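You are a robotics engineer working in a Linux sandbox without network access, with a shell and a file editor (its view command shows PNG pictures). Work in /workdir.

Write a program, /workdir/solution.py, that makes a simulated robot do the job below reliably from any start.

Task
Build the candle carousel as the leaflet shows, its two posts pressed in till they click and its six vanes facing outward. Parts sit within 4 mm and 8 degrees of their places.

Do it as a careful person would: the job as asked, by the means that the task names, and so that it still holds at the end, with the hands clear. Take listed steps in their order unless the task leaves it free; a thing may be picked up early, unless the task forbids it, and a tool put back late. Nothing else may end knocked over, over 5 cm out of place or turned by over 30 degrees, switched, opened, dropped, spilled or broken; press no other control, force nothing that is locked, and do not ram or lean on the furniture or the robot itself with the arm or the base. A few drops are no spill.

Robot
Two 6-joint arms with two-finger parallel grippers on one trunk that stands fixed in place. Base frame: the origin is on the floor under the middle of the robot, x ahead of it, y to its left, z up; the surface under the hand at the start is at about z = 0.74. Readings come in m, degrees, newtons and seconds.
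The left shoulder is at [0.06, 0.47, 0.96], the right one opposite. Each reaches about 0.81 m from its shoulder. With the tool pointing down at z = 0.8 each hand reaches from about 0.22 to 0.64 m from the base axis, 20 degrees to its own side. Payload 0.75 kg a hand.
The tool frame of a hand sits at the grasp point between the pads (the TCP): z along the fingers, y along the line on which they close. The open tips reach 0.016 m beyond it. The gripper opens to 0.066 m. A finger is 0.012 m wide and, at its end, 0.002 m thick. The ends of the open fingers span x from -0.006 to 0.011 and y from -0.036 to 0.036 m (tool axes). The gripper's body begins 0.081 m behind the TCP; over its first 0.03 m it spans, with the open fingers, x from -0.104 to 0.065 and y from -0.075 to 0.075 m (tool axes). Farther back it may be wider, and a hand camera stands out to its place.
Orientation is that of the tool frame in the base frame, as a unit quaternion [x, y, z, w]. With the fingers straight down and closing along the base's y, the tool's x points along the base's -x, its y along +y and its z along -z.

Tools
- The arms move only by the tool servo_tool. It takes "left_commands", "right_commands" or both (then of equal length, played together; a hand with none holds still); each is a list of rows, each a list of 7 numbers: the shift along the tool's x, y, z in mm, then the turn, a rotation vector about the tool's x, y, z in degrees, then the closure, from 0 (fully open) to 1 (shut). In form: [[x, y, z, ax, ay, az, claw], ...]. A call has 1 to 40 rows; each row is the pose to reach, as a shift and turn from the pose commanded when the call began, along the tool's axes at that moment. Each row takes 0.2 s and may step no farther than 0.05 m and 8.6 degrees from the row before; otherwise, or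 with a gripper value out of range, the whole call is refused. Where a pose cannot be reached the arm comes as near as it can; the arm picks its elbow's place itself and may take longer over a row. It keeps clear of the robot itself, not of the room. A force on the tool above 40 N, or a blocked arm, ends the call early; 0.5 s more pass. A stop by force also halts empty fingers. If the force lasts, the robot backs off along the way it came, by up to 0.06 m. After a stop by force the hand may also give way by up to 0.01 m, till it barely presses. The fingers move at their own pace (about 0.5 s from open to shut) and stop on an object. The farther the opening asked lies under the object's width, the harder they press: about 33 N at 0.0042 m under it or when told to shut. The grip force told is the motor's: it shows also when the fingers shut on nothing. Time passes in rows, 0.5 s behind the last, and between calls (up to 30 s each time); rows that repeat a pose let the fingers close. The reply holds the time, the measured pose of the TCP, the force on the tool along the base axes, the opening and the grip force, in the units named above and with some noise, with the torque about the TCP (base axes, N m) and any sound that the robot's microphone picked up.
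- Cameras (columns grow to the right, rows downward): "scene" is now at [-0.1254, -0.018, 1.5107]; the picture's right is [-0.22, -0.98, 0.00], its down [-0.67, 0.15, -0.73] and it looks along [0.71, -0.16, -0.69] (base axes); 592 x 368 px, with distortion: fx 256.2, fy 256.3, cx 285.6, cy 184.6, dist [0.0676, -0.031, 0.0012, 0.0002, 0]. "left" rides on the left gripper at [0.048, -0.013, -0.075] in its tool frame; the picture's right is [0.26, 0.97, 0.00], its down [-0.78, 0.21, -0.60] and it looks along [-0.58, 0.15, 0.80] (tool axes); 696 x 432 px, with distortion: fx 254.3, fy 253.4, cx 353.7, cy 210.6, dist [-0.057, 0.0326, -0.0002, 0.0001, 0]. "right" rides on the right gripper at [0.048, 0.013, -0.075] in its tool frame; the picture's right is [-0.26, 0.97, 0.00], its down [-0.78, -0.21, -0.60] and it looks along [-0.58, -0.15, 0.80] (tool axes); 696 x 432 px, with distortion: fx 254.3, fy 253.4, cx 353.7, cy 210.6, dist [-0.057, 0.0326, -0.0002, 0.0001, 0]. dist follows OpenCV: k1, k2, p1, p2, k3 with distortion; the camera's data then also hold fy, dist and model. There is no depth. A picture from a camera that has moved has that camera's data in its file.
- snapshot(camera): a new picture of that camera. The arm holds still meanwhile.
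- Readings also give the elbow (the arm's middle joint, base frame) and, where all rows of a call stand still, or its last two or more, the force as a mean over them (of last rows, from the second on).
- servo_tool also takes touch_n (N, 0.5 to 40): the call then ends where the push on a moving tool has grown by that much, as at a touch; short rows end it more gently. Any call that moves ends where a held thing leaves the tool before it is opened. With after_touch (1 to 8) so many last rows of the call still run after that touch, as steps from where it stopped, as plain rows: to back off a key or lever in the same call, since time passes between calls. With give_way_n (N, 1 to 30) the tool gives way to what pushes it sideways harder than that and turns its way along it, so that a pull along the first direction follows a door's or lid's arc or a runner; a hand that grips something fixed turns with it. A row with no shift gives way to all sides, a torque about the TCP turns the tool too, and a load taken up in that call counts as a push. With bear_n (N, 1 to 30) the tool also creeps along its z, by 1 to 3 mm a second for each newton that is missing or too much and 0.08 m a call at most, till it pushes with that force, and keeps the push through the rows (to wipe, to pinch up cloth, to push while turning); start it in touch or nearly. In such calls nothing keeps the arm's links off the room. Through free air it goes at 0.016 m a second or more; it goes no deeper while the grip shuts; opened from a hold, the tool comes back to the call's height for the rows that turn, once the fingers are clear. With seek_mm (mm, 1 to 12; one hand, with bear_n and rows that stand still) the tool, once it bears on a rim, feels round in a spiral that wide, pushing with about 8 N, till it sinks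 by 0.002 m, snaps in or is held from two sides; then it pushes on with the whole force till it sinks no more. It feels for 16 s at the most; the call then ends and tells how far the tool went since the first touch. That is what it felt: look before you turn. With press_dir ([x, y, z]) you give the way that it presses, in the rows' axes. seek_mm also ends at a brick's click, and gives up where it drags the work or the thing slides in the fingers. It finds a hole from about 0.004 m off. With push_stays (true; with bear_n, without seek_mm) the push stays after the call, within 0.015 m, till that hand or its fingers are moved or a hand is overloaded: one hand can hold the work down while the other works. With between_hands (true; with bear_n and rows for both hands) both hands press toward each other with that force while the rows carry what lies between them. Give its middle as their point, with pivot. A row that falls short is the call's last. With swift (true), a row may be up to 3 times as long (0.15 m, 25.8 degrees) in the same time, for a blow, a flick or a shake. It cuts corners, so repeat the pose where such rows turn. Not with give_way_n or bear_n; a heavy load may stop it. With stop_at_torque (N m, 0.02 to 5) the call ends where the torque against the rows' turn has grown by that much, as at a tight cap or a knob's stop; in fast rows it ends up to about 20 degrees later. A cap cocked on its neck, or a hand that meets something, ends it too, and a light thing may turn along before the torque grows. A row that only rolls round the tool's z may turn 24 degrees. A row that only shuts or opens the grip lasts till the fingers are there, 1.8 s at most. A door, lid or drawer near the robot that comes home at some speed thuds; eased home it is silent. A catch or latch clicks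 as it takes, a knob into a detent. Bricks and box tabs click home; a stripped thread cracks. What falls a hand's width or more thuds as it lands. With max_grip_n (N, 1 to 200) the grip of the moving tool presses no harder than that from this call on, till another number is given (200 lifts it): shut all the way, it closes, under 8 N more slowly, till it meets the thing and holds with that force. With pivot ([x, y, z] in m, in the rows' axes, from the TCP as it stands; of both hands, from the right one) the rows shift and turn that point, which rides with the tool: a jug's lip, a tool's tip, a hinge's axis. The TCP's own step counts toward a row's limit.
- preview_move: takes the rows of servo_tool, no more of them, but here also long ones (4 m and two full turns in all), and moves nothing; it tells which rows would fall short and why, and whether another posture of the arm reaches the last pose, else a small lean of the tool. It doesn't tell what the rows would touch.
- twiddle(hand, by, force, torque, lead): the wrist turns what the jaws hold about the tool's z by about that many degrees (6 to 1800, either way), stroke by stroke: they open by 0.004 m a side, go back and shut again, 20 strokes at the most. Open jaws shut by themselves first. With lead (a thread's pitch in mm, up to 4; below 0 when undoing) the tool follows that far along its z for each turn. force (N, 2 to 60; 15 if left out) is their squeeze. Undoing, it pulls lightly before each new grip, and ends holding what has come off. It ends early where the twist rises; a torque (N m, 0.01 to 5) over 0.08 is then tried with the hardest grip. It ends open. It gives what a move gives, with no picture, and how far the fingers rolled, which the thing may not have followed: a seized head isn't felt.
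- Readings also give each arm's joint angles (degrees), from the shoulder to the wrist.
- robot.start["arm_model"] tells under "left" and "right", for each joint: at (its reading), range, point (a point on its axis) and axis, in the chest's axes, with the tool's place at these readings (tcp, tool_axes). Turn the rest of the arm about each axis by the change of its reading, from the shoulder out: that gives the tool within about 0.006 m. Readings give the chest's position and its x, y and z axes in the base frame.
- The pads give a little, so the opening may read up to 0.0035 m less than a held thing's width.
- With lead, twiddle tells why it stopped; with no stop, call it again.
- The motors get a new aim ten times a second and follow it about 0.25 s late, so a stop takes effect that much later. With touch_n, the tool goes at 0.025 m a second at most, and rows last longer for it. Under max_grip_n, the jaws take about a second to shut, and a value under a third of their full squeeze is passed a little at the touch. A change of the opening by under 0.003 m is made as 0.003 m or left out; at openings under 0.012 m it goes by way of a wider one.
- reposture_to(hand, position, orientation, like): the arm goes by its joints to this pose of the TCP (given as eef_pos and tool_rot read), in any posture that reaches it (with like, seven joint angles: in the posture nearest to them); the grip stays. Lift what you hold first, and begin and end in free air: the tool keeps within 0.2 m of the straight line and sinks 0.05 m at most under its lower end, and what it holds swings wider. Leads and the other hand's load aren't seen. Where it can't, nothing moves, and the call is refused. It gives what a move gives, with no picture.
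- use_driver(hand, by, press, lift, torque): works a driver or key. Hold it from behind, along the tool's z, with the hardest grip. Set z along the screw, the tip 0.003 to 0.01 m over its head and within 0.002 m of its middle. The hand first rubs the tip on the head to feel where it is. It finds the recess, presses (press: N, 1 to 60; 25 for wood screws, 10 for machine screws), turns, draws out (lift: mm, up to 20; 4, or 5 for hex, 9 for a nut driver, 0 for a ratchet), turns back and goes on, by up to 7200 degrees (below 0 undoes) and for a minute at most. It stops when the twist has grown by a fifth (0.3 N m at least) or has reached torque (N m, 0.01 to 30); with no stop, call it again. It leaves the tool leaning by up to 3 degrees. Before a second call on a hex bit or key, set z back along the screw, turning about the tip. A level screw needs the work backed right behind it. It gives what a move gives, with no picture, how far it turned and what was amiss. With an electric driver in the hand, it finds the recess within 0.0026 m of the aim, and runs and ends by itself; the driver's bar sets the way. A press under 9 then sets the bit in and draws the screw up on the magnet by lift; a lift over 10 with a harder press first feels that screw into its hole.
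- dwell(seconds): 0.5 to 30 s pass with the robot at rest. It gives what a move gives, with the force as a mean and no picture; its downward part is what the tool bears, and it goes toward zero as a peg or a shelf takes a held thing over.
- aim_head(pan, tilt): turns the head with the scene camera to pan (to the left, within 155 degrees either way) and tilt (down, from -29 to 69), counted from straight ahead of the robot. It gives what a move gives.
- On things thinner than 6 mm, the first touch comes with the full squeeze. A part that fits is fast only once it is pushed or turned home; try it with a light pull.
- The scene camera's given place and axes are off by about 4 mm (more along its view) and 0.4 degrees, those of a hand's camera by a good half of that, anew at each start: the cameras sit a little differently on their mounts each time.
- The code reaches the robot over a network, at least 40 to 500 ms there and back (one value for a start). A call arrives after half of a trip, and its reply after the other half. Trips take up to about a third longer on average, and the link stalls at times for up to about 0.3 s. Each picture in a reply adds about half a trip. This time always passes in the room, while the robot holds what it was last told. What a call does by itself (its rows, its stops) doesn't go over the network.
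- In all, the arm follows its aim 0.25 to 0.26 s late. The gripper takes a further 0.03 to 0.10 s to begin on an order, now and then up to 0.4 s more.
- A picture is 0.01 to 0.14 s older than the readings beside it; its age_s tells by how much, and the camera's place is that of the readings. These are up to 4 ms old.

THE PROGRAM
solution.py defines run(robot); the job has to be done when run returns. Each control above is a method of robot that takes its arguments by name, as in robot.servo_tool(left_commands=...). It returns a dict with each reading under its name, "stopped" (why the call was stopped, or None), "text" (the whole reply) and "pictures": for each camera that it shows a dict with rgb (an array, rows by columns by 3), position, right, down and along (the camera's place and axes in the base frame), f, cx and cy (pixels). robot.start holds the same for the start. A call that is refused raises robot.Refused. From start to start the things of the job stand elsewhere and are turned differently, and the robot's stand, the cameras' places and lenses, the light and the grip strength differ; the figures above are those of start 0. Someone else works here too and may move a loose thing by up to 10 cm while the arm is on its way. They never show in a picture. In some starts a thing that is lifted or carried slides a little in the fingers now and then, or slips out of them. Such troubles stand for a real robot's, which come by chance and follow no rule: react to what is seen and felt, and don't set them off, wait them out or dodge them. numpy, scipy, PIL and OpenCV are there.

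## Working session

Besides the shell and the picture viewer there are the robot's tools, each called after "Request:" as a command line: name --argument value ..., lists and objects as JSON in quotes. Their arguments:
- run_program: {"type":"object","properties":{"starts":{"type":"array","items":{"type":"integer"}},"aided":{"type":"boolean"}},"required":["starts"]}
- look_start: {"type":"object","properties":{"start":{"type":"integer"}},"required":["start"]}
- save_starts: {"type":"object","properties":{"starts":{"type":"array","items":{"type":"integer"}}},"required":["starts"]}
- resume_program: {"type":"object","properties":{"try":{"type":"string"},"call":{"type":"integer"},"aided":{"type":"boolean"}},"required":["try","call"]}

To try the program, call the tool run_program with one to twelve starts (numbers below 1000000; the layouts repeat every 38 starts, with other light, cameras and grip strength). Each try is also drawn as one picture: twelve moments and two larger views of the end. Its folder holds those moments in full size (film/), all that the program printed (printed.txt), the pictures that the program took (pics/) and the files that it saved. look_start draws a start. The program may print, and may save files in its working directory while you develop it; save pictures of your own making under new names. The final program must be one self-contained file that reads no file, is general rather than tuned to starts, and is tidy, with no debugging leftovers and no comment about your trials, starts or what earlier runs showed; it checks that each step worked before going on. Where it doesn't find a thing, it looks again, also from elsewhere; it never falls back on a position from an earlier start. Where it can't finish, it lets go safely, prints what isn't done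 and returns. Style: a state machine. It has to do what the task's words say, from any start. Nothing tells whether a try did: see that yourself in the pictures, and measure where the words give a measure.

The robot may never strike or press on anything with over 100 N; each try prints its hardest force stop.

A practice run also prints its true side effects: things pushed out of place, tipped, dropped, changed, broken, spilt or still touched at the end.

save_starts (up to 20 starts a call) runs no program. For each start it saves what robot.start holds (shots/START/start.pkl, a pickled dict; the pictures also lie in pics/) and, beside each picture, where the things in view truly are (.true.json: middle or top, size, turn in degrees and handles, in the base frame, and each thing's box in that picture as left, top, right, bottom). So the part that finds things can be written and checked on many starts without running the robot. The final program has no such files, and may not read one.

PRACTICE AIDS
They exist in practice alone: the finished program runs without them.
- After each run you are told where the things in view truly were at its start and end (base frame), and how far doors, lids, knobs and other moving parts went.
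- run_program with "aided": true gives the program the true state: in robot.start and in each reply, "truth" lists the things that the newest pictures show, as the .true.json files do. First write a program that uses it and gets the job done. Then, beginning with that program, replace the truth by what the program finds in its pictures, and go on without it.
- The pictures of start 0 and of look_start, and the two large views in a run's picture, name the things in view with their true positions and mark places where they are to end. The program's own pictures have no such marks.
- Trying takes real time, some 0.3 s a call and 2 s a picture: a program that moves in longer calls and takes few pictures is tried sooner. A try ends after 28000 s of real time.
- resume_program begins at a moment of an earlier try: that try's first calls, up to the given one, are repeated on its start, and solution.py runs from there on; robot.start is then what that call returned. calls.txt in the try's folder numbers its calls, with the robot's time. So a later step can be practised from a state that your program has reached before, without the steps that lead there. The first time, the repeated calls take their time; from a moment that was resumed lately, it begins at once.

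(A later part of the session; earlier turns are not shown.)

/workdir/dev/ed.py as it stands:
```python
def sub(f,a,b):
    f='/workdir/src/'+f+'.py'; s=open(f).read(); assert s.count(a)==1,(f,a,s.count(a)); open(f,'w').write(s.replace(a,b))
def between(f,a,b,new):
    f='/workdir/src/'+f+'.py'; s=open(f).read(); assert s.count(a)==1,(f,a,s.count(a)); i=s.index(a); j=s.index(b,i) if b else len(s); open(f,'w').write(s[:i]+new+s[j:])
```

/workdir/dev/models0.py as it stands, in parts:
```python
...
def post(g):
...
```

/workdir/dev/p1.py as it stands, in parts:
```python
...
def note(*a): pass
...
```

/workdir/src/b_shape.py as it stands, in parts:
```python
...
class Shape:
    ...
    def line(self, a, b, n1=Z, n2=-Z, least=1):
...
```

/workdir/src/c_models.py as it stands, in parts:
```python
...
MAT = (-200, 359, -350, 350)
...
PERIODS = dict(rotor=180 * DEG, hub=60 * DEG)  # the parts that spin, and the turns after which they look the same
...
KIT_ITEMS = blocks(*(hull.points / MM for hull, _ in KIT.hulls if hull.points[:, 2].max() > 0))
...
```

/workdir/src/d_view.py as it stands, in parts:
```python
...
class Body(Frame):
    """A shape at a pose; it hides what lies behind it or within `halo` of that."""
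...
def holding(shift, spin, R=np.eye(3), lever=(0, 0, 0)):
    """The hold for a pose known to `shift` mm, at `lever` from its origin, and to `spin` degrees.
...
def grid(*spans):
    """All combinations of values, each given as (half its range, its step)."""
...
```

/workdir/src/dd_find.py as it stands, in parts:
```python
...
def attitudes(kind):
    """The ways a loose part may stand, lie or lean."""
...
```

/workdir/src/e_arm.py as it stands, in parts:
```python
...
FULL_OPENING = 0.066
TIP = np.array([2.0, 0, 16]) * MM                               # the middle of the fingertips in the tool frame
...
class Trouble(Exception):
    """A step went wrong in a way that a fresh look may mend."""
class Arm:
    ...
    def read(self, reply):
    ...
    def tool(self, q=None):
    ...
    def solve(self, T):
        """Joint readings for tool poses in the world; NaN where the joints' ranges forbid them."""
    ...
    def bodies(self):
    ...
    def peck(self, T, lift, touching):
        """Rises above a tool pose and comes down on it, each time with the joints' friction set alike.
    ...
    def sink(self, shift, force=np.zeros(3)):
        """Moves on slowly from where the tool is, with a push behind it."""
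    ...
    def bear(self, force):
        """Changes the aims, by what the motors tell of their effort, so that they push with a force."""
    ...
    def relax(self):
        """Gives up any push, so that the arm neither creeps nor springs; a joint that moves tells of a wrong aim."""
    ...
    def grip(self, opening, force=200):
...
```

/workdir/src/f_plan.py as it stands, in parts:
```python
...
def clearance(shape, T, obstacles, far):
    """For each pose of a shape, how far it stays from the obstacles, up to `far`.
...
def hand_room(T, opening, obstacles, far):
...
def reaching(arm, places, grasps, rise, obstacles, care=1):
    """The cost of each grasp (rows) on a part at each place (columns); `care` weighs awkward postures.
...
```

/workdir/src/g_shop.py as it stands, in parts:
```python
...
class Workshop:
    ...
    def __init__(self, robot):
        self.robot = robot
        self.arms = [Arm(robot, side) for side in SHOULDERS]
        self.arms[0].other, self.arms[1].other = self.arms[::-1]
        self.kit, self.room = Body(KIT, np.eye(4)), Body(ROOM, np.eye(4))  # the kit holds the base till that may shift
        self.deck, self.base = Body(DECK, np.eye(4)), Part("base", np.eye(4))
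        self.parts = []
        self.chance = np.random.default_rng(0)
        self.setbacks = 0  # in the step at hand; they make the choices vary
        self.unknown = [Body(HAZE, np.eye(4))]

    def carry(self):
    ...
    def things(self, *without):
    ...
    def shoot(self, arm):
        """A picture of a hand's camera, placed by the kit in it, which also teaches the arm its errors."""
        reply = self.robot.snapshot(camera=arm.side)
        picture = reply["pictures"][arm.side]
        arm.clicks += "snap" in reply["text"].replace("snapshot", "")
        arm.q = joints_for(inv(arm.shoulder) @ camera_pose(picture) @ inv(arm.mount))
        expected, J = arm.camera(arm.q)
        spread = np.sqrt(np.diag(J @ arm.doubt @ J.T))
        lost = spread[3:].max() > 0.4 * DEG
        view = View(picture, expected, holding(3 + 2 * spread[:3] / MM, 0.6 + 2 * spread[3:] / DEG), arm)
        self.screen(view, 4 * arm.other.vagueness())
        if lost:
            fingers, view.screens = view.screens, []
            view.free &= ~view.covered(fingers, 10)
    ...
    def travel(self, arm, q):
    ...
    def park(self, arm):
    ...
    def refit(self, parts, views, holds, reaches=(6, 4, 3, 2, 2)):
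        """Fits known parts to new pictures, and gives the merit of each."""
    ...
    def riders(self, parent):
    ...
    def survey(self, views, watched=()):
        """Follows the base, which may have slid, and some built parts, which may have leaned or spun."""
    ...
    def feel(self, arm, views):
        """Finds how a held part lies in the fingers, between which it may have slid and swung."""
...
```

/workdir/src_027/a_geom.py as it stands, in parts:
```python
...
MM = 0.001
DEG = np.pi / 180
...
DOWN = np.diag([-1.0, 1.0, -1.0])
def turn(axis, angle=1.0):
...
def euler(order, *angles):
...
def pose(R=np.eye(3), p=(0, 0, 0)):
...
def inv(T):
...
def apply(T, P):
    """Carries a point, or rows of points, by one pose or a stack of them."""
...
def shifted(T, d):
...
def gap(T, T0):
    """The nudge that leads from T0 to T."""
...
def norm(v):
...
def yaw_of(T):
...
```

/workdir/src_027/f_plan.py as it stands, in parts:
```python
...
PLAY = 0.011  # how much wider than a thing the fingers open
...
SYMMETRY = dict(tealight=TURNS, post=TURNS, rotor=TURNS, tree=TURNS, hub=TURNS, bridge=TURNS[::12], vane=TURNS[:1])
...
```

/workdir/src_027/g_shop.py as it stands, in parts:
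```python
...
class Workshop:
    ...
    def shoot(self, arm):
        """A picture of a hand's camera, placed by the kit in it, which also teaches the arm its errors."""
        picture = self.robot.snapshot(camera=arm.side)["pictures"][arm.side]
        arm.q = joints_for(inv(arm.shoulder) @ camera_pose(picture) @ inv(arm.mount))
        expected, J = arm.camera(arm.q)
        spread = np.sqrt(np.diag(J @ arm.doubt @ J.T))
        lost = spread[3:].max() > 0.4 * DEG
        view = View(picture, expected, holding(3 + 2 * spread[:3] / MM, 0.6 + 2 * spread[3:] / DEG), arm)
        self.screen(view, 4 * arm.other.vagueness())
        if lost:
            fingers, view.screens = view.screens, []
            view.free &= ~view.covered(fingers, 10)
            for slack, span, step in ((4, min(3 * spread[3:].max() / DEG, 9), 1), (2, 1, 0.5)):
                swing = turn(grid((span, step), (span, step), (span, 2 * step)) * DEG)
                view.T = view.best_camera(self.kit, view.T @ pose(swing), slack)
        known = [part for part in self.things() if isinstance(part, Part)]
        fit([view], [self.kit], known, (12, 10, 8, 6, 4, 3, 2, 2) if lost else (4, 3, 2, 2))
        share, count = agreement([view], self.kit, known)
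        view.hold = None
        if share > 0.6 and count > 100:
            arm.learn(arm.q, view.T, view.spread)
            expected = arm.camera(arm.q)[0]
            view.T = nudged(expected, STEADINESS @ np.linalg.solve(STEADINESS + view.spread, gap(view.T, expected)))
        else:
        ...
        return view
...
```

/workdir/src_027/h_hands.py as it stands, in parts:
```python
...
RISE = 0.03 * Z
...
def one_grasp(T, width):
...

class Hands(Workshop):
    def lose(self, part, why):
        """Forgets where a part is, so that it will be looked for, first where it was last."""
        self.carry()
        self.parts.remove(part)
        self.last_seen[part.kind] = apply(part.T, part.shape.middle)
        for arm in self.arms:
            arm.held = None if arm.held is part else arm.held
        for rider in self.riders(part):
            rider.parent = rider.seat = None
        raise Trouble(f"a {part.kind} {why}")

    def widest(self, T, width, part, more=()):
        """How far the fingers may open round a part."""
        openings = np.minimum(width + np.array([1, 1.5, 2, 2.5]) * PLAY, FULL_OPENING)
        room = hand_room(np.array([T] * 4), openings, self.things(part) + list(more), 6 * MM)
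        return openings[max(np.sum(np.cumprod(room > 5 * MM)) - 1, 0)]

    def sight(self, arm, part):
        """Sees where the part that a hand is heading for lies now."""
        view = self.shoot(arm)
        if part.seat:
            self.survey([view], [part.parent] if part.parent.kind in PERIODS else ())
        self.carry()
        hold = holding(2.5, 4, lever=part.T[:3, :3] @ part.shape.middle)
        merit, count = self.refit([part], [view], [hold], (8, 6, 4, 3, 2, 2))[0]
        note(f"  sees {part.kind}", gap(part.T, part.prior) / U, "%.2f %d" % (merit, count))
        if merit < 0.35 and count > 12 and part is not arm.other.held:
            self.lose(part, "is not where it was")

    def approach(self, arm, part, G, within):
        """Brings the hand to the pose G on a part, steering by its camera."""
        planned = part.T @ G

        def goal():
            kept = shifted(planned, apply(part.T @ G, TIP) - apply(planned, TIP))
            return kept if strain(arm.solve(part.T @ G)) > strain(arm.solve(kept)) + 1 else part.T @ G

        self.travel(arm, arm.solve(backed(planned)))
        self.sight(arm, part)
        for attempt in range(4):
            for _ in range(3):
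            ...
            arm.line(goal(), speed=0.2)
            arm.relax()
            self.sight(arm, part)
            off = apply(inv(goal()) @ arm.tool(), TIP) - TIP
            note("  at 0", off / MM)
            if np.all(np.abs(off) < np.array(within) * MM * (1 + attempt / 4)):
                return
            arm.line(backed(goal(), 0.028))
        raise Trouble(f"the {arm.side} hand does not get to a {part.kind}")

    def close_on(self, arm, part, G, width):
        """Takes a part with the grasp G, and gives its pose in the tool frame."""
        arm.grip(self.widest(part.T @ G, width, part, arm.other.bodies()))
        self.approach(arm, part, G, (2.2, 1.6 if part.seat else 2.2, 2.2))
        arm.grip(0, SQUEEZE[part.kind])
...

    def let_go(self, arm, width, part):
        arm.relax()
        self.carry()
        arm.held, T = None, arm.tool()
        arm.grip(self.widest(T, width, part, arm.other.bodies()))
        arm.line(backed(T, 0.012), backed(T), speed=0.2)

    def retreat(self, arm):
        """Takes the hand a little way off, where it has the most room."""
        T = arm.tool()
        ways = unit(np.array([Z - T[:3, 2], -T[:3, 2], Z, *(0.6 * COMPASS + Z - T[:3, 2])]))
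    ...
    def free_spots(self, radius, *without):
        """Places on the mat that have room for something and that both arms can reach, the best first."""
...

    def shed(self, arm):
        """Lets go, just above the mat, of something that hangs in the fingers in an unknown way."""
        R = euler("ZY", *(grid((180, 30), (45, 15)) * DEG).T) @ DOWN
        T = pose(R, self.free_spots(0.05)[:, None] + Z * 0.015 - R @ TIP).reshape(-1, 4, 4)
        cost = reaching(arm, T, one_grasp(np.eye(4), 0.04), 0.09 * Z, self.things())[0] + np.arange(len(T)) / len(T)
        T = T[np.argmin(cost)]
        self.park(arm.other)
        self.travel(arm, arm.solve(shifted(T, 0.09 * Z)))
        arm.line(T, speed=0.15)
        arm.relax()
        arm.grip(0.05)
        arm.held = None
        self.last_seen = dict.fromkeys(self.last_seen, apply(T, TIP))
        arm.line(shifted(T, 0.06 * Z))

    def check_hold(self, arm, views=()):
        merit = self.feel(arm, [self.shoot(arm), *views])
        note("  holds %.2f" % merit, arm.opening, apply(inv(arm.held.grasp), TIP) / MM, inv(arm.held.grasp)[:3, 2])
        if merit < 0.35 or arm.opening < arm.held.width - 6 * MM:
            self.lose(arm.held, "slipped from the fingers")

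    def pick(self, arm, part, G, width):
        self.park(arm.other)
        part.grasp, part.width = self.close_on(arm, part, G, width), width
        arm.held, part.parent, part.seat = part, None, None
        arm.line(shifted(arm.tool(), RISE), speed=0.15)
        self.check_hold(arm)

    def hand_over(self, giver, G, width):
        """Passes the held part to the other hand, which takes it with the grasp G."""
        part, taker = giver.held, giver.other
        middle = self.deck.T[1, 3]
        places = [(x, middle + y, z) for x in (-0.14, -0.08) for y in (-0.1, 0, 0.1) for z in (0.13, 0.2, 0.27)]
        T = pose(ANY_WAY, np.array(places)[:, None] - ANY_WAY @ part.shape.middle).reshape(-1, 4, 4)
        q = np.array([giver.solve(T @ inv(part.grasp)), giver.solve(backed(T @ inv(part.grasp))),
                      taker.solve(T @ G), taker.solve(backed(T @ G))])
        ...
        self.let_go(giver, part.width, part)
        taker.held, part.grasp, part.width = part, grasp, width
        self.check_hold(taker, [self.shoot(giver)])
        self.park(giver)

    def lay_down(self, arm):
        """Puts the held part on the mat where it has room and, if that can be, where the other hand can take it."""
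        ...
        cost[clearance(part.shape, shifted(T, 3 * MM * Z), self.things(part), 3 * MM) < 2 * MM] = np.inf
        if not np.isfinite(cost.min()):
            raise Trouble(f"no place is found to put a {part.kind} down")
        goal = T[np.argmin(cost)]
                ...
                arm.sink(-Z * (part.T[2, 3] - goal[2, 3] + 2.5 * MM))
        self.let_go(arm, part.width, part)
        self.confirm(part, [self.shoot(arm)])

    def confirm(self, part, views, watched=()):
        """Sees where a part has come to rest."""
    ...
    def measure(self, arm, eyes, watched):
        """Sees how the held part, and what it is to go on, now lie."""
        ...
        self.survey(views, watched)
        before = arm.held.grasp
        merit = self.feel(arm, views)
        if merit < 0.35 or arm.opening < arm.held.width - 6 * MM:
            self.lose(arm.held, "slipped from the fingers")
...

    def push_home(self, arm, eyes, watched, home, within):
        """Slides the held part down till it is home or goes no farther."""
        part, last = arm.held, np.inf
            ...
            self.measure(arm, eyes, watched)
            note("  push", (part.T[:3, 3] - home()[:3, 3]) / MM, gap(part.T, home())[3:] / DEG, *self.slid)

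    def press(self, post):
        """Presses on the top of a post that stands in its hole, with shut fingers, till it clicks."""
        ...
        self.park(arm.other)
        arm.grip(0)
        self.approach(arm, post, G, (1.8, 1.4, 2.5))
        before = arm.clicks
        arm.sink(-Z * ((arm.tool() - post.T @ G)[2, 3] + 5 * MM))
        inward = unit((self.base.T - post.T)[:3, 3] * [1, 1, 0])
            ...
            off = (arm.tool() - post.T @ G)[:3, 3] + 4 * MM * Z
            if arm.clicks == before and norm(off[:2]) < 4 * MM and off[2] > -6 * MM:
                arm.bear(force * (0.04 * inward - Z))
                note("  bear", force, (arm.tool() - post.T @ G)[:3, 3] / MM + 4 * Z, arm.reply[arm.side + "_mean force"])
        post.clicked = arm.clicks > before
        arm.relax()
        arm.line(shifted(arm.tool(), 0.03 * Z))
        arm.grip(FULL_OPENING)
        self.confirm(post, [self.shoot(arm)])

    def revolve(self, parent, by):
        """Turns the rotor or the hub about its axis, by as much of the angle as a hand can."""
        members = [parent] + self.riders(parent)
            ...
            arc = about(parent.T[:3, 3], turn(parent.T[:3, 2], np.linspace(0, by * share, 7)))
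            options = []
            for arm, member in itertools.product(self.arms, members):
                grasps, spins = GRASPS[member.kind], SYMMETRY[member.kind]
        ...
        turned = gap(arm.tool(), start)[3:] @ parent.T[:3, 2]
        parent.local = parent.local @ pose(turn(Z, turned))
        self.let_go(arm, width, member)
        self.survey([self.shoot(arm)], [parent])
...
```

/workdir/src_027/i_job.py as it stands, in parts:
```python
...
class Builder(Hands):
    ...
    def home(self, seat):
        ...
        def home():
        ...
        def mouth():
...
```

```bash
cd /workdir; cat > /tmp/e.py <<'E'
exec(open('/workdir/dev/ed.py').read())
sub('g_shop','''        reply = self.robot.snapshot(camera=arm.side)
        picture = reply["pictures"][arm.side]
        arm.clicks += "snap" in reply["text"].replace("snapshot", "")
''','''        picture = self.robot.snapshot(camera=arm.side)["pictures"][arm.side]
''')
H='h_hands'
between(H,'class Hands(Workshop):','    def approach(','''class Hands(Workshop):
    """The skills that the job is made of; each raises Trouble where it sees that it has not worked."""

    def clicks(self):
        return sum(arm.clicks for arm in self.arms)

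    def lose(self, part, why):
        """Forgets where a part is, so that it will be looked for, first where it was last."""
        self.carry()
        self.parts.remove(part)
        self.lost.append(part)
        for arm in self.arms:
            arm.held = None if arm.held is part else arm.held
        for rider in self.riders(part):
            rider.parent = rider.seat = None
        raise Trouble(f"a {part.kind} {why}")

    def widest(self, T, width, part, more=()):
        """How far the fingers may open round a part."""
        openings = np.minimum(width + np.array([1, 1.5, 2, 2.5]) * PLAY, FULL_OPENING)
        room = hand_room(np.array([T] * 4), openings, self.things(part) + list(more), 6 * MM)
        return openings[max(np.sum(np.cumprod(room > 5 * MM)) - 1, 0)]

    def reopen(self, arm, opening):
        """Changes an empty hand's opening, after taking it to where its fingers have room for that."""
        sweep = np.linspace(arm.opening, opening, 8)
        for make_room in (self.retreat, self.retreat, self.park):
            if hand_room(np.array([arm.tool()] * 8), sweep, self.things() + arm.other.bodies(), 8 * MM).min() < 6 * MM:
                make_room(arm)
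        arm.grip(opening)

    def sight(self, arm, part, least):
        """Sees where the part that a hand is heading for lies now."""
        view = self.shoot(arm)
        if part.seat:
            self.survey([view], [part.parent] if part.parent.kind in PERIODS else ())
        self.carry()
        hold = holding((2.5, 2.5, 2.5 if part is arm.other.held else 1), 4, lever=part.T[:3, :3] @ part.shape.middle)
        merit, count = self.refit([part], [view], [hold], (8, 6, 4, 3, 2, 2))[0]
        note(f"  sees {part.kind}", gap(part.T, part.prior) / U, "%.2f %d" % (merit, count))
        if merit < least and count > 12 and not part.seat and part is not arm.other.held:
            self.lose(part, "is not where it was")

''')
sub(H,'''        planned = part.T @ G

''','''        planned = arm.venture = part.T @ G

''')
sub(H,'''        self.sight(arm, part)
        for attempt''','''        self.sight(arm, part, 0.45)
        for attempt''')
sub(H,'''            self.sight(arm, part)
''','''            self.sight(arm, part, 0.35)
''')
sub(H,'''        arm.grip(self.widest(part.T @ G, width, part, arm.other.bodies()))
        self.approach''','''        self.reopen(arm, self.widest(part.T @ G, width, part, arm.other.bodies()))
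        self.approach''')
sub(H,'''    def retreat(self, arm):
        """Takes the hand a little way off, where it has the most room."""
''','''    def lift(self, arm, least):
        """Draws the held part straight up till it is clear of whatever it stands in or is threaded on."""
        self.carry()
        part, rises = arm.held, np.outer(np.arange(least, 0.07, 0.01), Z)
        room = clearance(part.shape, shifted(part.T, rises), self.things(part), 9 * MM)
        arm.line(shifted(arm.tool(), rises[np.argmax(room > 8 * MM)]), speed=0.15)

    def retreat(self, arm):
        """Takes the hand a little way off, where it has the most room."""
''')
between(H,'    def shed(','    def hand_over(','''    def shed(self, arm):
        """Lets go, just above the mat, of something that hangs in the fingers in an unknown way."""
        R = euler("ZY", *(grid((180, 30), (45, 15)) * DEG).T) @ DOWN
        T = pose(R, self.free_spots(0.05)[:, None] + Z * 0.015 - R @ TIP).reshape(-1, 4, 4)
        cost = reaching(arm, T, one_grasp(np.eye(4), 0.04), 0.09 * Z, self.things())[0] + np.arange(len(T)) / len(T)
        T = T[np.argmin(cost)]
        self.park(arm.other)
        self.travel(arm, arm.solve(shifted(T, 0.09 * Z)))
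        arm.line(T, speed=0.15)
        arm.relax()
        arm.grip(0.05)
        arm.held = None
        for part in self.lost[-1:]:
            part.T = T @ pose(p=TIP - part.shape.middle)
        arm.line(shifted(T, 0.06 * Z))

    def check_hold(self, arm, views=None):
        """Sees that the held part is still there, and how it lies in the fingers."""
        if arm.opening < max(arm.held.width - 6 * MM, 0.5 * MM):
            self.lose(arm.held, "slipped from the fingers")
        before = arm.held.grasp
        merit = self.feel(arm, views or [self.shoot(arm)])
        if not views: note("  holds %.2f" % merit, arm.opening, apply(inv(arm.held.grasp), TIP) / MM, inv(arm.held.grasp)[:3, 2])
        self.slid = (gap(arm.held.grasp, before) / U).round(1), round(merit, 2)
        if merit < 0.38:
            raise Trouble(f"a {arm.held.kind} cannot be made out in the fingers")

    def pick(self, arm, part, G, width):
        self.park(arm.other)
        part.grasp, part.width = self.close_on(arm, part, G, width), width
        arm.held, part.parent, part.seat, part.clicked, part.failures = part, None, None, False, 0
        self.lift(arm, RISE[2])
        self.check_hold(arm)

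''')
sub(H,'''        taker.held, part.grasp, part.width = part, grasp, width
        self.check_hold(taker, [self.shoot(giver)])''','''        taker.held, part.grasp, part.width, part.failures = part, grasp, width, 0
        self.check_hold(taker, [self.shoot(taker), self.shoot(giver)])''')
between(H,'    def lay_down(','        if not np.isfinite(cost.min()):\n            raise Trouble(f"no place','''    def resting_places(self, part):
        """Poses in which a part would lie free and steady on the mat, the best first."""
        R = attitudes(part.kind)
        height = R[:, 2] @ part.shape.middle - (part.shape.corners @ R[:, 2].T).min(0)
        R = R[height < height.min() + 1.5 * MM] if part.kind != "rotor" else R[R[:, 2, 2] > 0.85]
        R = (R[:, None] @ SYMMETRY[part.kind][::2, :3, :3]).reshape(-1, 3, 3)
        R = R[self.chance.permutation(len(R))[:200]]
        lying = pose(R, -R @ part.shape.middle * [1, 1, 0] - np.outer((part.shape.corners @ R[:, 2].T).min(0), Z))
        T = shifted(lying, self.free_spots(part.shape.radius, part)[:, None] + 1 * MM * Z).reshape(-1, 4, 4)
        others = [Body(KIT_ITEMS, np.eye(4)), *(other for other in self.parts if other is not part)]
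        on_mat = apply(T, part.shape.corners)[..., 0].min(1) > (MAT[0] + 15) * MM
        return T[on_mat][clearance(part.shape, T[on_mat], others, 0.012) > 0.01]

    def lay_down(self, arm):
        """Puts the held part on the mat, where it has room and both hands can reach it."""
        part, T = arm.held, self.resting_places(arm.held)
        cost = reaching(arm, T, one_grasp(inv(part.grasp), part.width), RISE, self.things(part))[0]
        cost += np.linspace(0, 1, len(T))
''')
sub(H,'''        self.let_go(arm, part.width, part)
        self.confirm(part, [self.shoot(arm)])
''','''        self.let_go(arm, part.width, part, pause=True)
        self.confirm(part, [self.shoot(arm)])
''')
sub(H,'''    def let_go(self, arm, width, part):
        arm.relax()
        self.carry()
        arm.held, T = None, arm.tool()
''','''    def let_go(self, arm, width, part, pause=False):
        """Opens and draws back; with `pause` the fingers first fence the part in, so that it does not roll off."""
        arm.relax()
        self.carry()
        arm.held, T = None, arm.tool()
        if pause:
            arm.grip(width + 4 * MM)
            self.robot.dwell(seconds=1.5)
''')
between(H,'        before = arm.held.grasp\n        merit = self.feel(arm, views)\n        if merit < 0.35 or','    def push_home(','''        self.check_hold(arm, views)
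        self.slid += ((gap(self.base.T, np.eye(4)) / U)[[0, 1, 5]].round(1), *(np.r_[part.T[:2, 2], yaw_of(part.T)].round(3) / DEG for part in watched))

    def enter(self, arm, eyes, watched, mouth):
        """Pecks till the held part has gone in; `mouth` gives its pose where it just begins to, and its leading point."""
        part, touching, failures = arm.held, False, 0

        def off(look):
            """How far the part is above the mouth, and beside it."""
            if look:
                self.measure(arm, eyes, watched)
            self.carry()
            T, point = mouth()
            miss = apply(part.T - T, point)
            return miss @ T[:3, 2], miss - T[:3, 2] * (miss @ T[:3, 2])

        for attempt in range(24 if part.kind == "bridge" else 13):
            T, up = mouth()[0], mouth()[0][:3, 2]
            if norm(off(False)[1]) > 0.02:
                break
            height, lift = (-3.5 * MM, 9.5 * MM) if touching else (3.5 * MM, 6.5 * MM)
            arm.peck(shifted(T, up * height) @ inv(part.grasp), up * lift, touching)
            level, aside = off(touching or off(False)[0] < 1.2 * MM)
            note("  peck", attempt, round(height / MM, 1), np.r_[aside[:2], level] / MM, *self.slid)
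            for _ in range(2):
                if -2.5 * MM < level < -0.8 * MM and norm(aside) < 3 * MM:
                    arm.sink(-4 * MM * up - 0.5 * aside, -1.5 * up)
                    level, aside = off(True)
                    note("    coax", np.r_[aside[:2], level] / MM, *self.slid)
            if level <= -2.5 * MM and norm(aside) < 4.5 * MM:
                return
            touching = attempt > 0 or level < 1.2 * MM or norm(aside) < 1 * MM
        raise Trouble(f"a {part.kind} does not find its way in")

''')
sub(H,"part, touching, failures = arm.held, False, 0","part, touching = arm.held, False")
sub(H,'''        """Slides the held part down till it is home or goes no farther."""''','''        """Slides the held part down till it is home or goes no farther, and tells how far above home it is."""''')
sub(H,'''gap(part.T, home())[3:] / DEG, *self.slid)
''','''gap(part.T, home())[3:] / DEG, *self.slid)
        return (part.T - home())[:3, 3] @ up
''')
sub(H,'''        arm.grip(0)
        self.approach(arm, post, G, (1.8, 1.4, 2.5))
        before = arm.clicks
''','''        self.reopen(arm, 0)
        before = self.clicks()
        self.approach(arm, post, G, (1.8, 1.4, 2.5))
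''')
sub(H,'''            if arm.clicks == before and norm(off[:2]) < 4 * MM and off[2] > -6 * MM:
                arm.bear(force * (0.04 * inward - Z))
''','''            if self.clicks() == before and norm(off[:2]) < 4 * MM and off[2] > -6 * MM:
                arm.bear(force * (0.04 * inward - Z))
                post.failures += force == 34
''')
sub(H,'''        post.clicked = arm.clicks > before
        arm.relax()
        arm.line(shifted(arm.tool(), 0.03 * Z))
        arm.grip(FULL_OPENING)
        self.confirm(post, [self.shoot(arm)])
''','''        arm.relax()
        post.clicked = self.clicks() > before
        arm.line(shifted(arm.tool(), 0.03 * Z))
        arm.grip(FULL_OPENING)
        if post.clicked:
            post.local = post.seat.T @ pose(post.local[:3, :3])
            self.survey([self.shoot(arm)], [post])
        else:
            self.confirm(post, [self.shoot(arm)])
''')
sub(H,'''    def revolve(self, parent, by):
        """Turns the rotor or the hub about its axis, by as much of the angle as a hand can."""''','''    def revolve(self, parent, by, shift=np.zeros(3)):
        """Turns the rotor or the hub about its axis, by as much of the angle as a hand can, and shifts it."""''')
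sub(H,'''            options = []
            for arm, member''','''            arc, options = shifted(arc, np.linspace(0, shift, 7)), []
            for arm, member''')
sub(H,'''        parent.local = parent.local @ pose(turn(Z, turned))
''','''        parent.local = shifted(parent.local, shift) @ pose(turn(Z, turned))
''')
sub('g_shop','''        self.parts = []
''','''        self.parts = []
        self.lost = []     # parts that are to be looked for, as they were last seen
''')
E
python /tmp/e.py; grep -n "def press" -A45 src/h_hands.py | sed -n 18,45p
```

```text
313-        self.approach(arm, post, G, (1.8, 1.4, 2.5))
314-        arm.sink(-Z * ((arm.tool() - post.T @ G)[2, 3] + 5 * MM))
315-        inward = unit((self.base.T - post.T)[:3, 3] * [1, 1, 0])
316-        for force in (6, 13, 20, 26, 31, 34):
317-            off = (arm.tool() - post.T @ G)[:3, 3] + 4 * MM * Z
318-            if self.clicks() == before and norm(off[:2]) < 4 * MM and off[2] > -6 * MM:
319-                arm.bear(force * (0.04 * inward - Z))
320-                post.failures += force == 34
321-                note("  bear", force, (arm.tool() - post.T @ G)[:3, 3] / MM + 4 * Z, arm.reply[arm.side + "_mean force"])
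322-        arm.relax()
323-        post.clicked = self.clicks() > before
324-        arm.line(shifted(arm.tool(), 0.03 * Z))
325-        arm.grip(FULL_OPENING)
326-        if post.clicked:
327-            post.local = post.seat.T @ pose(post.local[:3, :3])
328-            self.survey([self.shoot(arm)], [post])
329-        else:
330-            self.confirm(post, [self.shoot(arm)])
331-
332-    def revolve(self, parent, by, shift=np.zeros(3)):
333-        """Turns the rotor or the hub about its axis, by as much of the angle as a hand can, and shifts it."""
334-        members = [parent] + self.riders(parent)
335-        obstacles = self.things(*members)
336-        for share in (1, 0.5, 0.25):
337-            arc = about(parent.T[:3, 3], turn(parent.T[:3, 2], np.linspace(0, by * share, 7)))
338-            arc, options = shifted(arc, np.linspace(0, shift, 7)), []
339-            for arm, member in itertools.product(self.arms, members):
340-                grasps, spins = GRASPS[member.kind], SYMMETRY[member.kind]
```

```bash
cd /workdir; wc -l src/*; grep -n "def \|last_seen" src/h_hands.py | head -60
```

```text
    95 src/a_geom.py
   152 src/b_shape.py
   169 src/c_models.py
   219 src/d_view.py
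   179 src/dd_find.py
   248 src/e_arm.py
   195 src/f_plan.py
   275 src/g_shop.py
   364 src/h_hands.py
   328 src/i_job.py
  2224 total
9:def one_grasp(T, width):
16:    def clicks(self):
19:    def lose(self, part, why):
30:    def widest(self, T, width, part, more=()):
36:    def reopen(self, arm, opening):
44:    def sight(self, arm, part, least):
56:    def approach(self, arm, part, G, within):
60:        def goal():
83:    def close_on(self, arm, part, G, width):
95:    def let_go(self, arm, width, part, pause=False):
106:    def lift(self, arm, least):
113:    def retreat(self, arm):
126:    def free_spots(self, radius, *without):
135:    def shed(self, arm):
151:    def check_hold(self, arm, views=None):
162:    def pick(self, arm, part, G, width):
169:    def hand_over(self, giver, G, width):
194:    def resting_places(self, part):
207:    def lay_down(self, arm):
226:    def confirm(self, part, views, watched=()):
235:    def watch(self, arm, marks, more=()):
244:    def measure(self, arm, eyes, watched):
251:    def enter(self, arm, eyes, watched, mouth):
255:        def off(look):
282:    def push_home(self, arm, eyes, watched, home, within):
296:    def press(self, post):
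332:    def revolve(self, parent, by, shift=np.zeros(3)):
```

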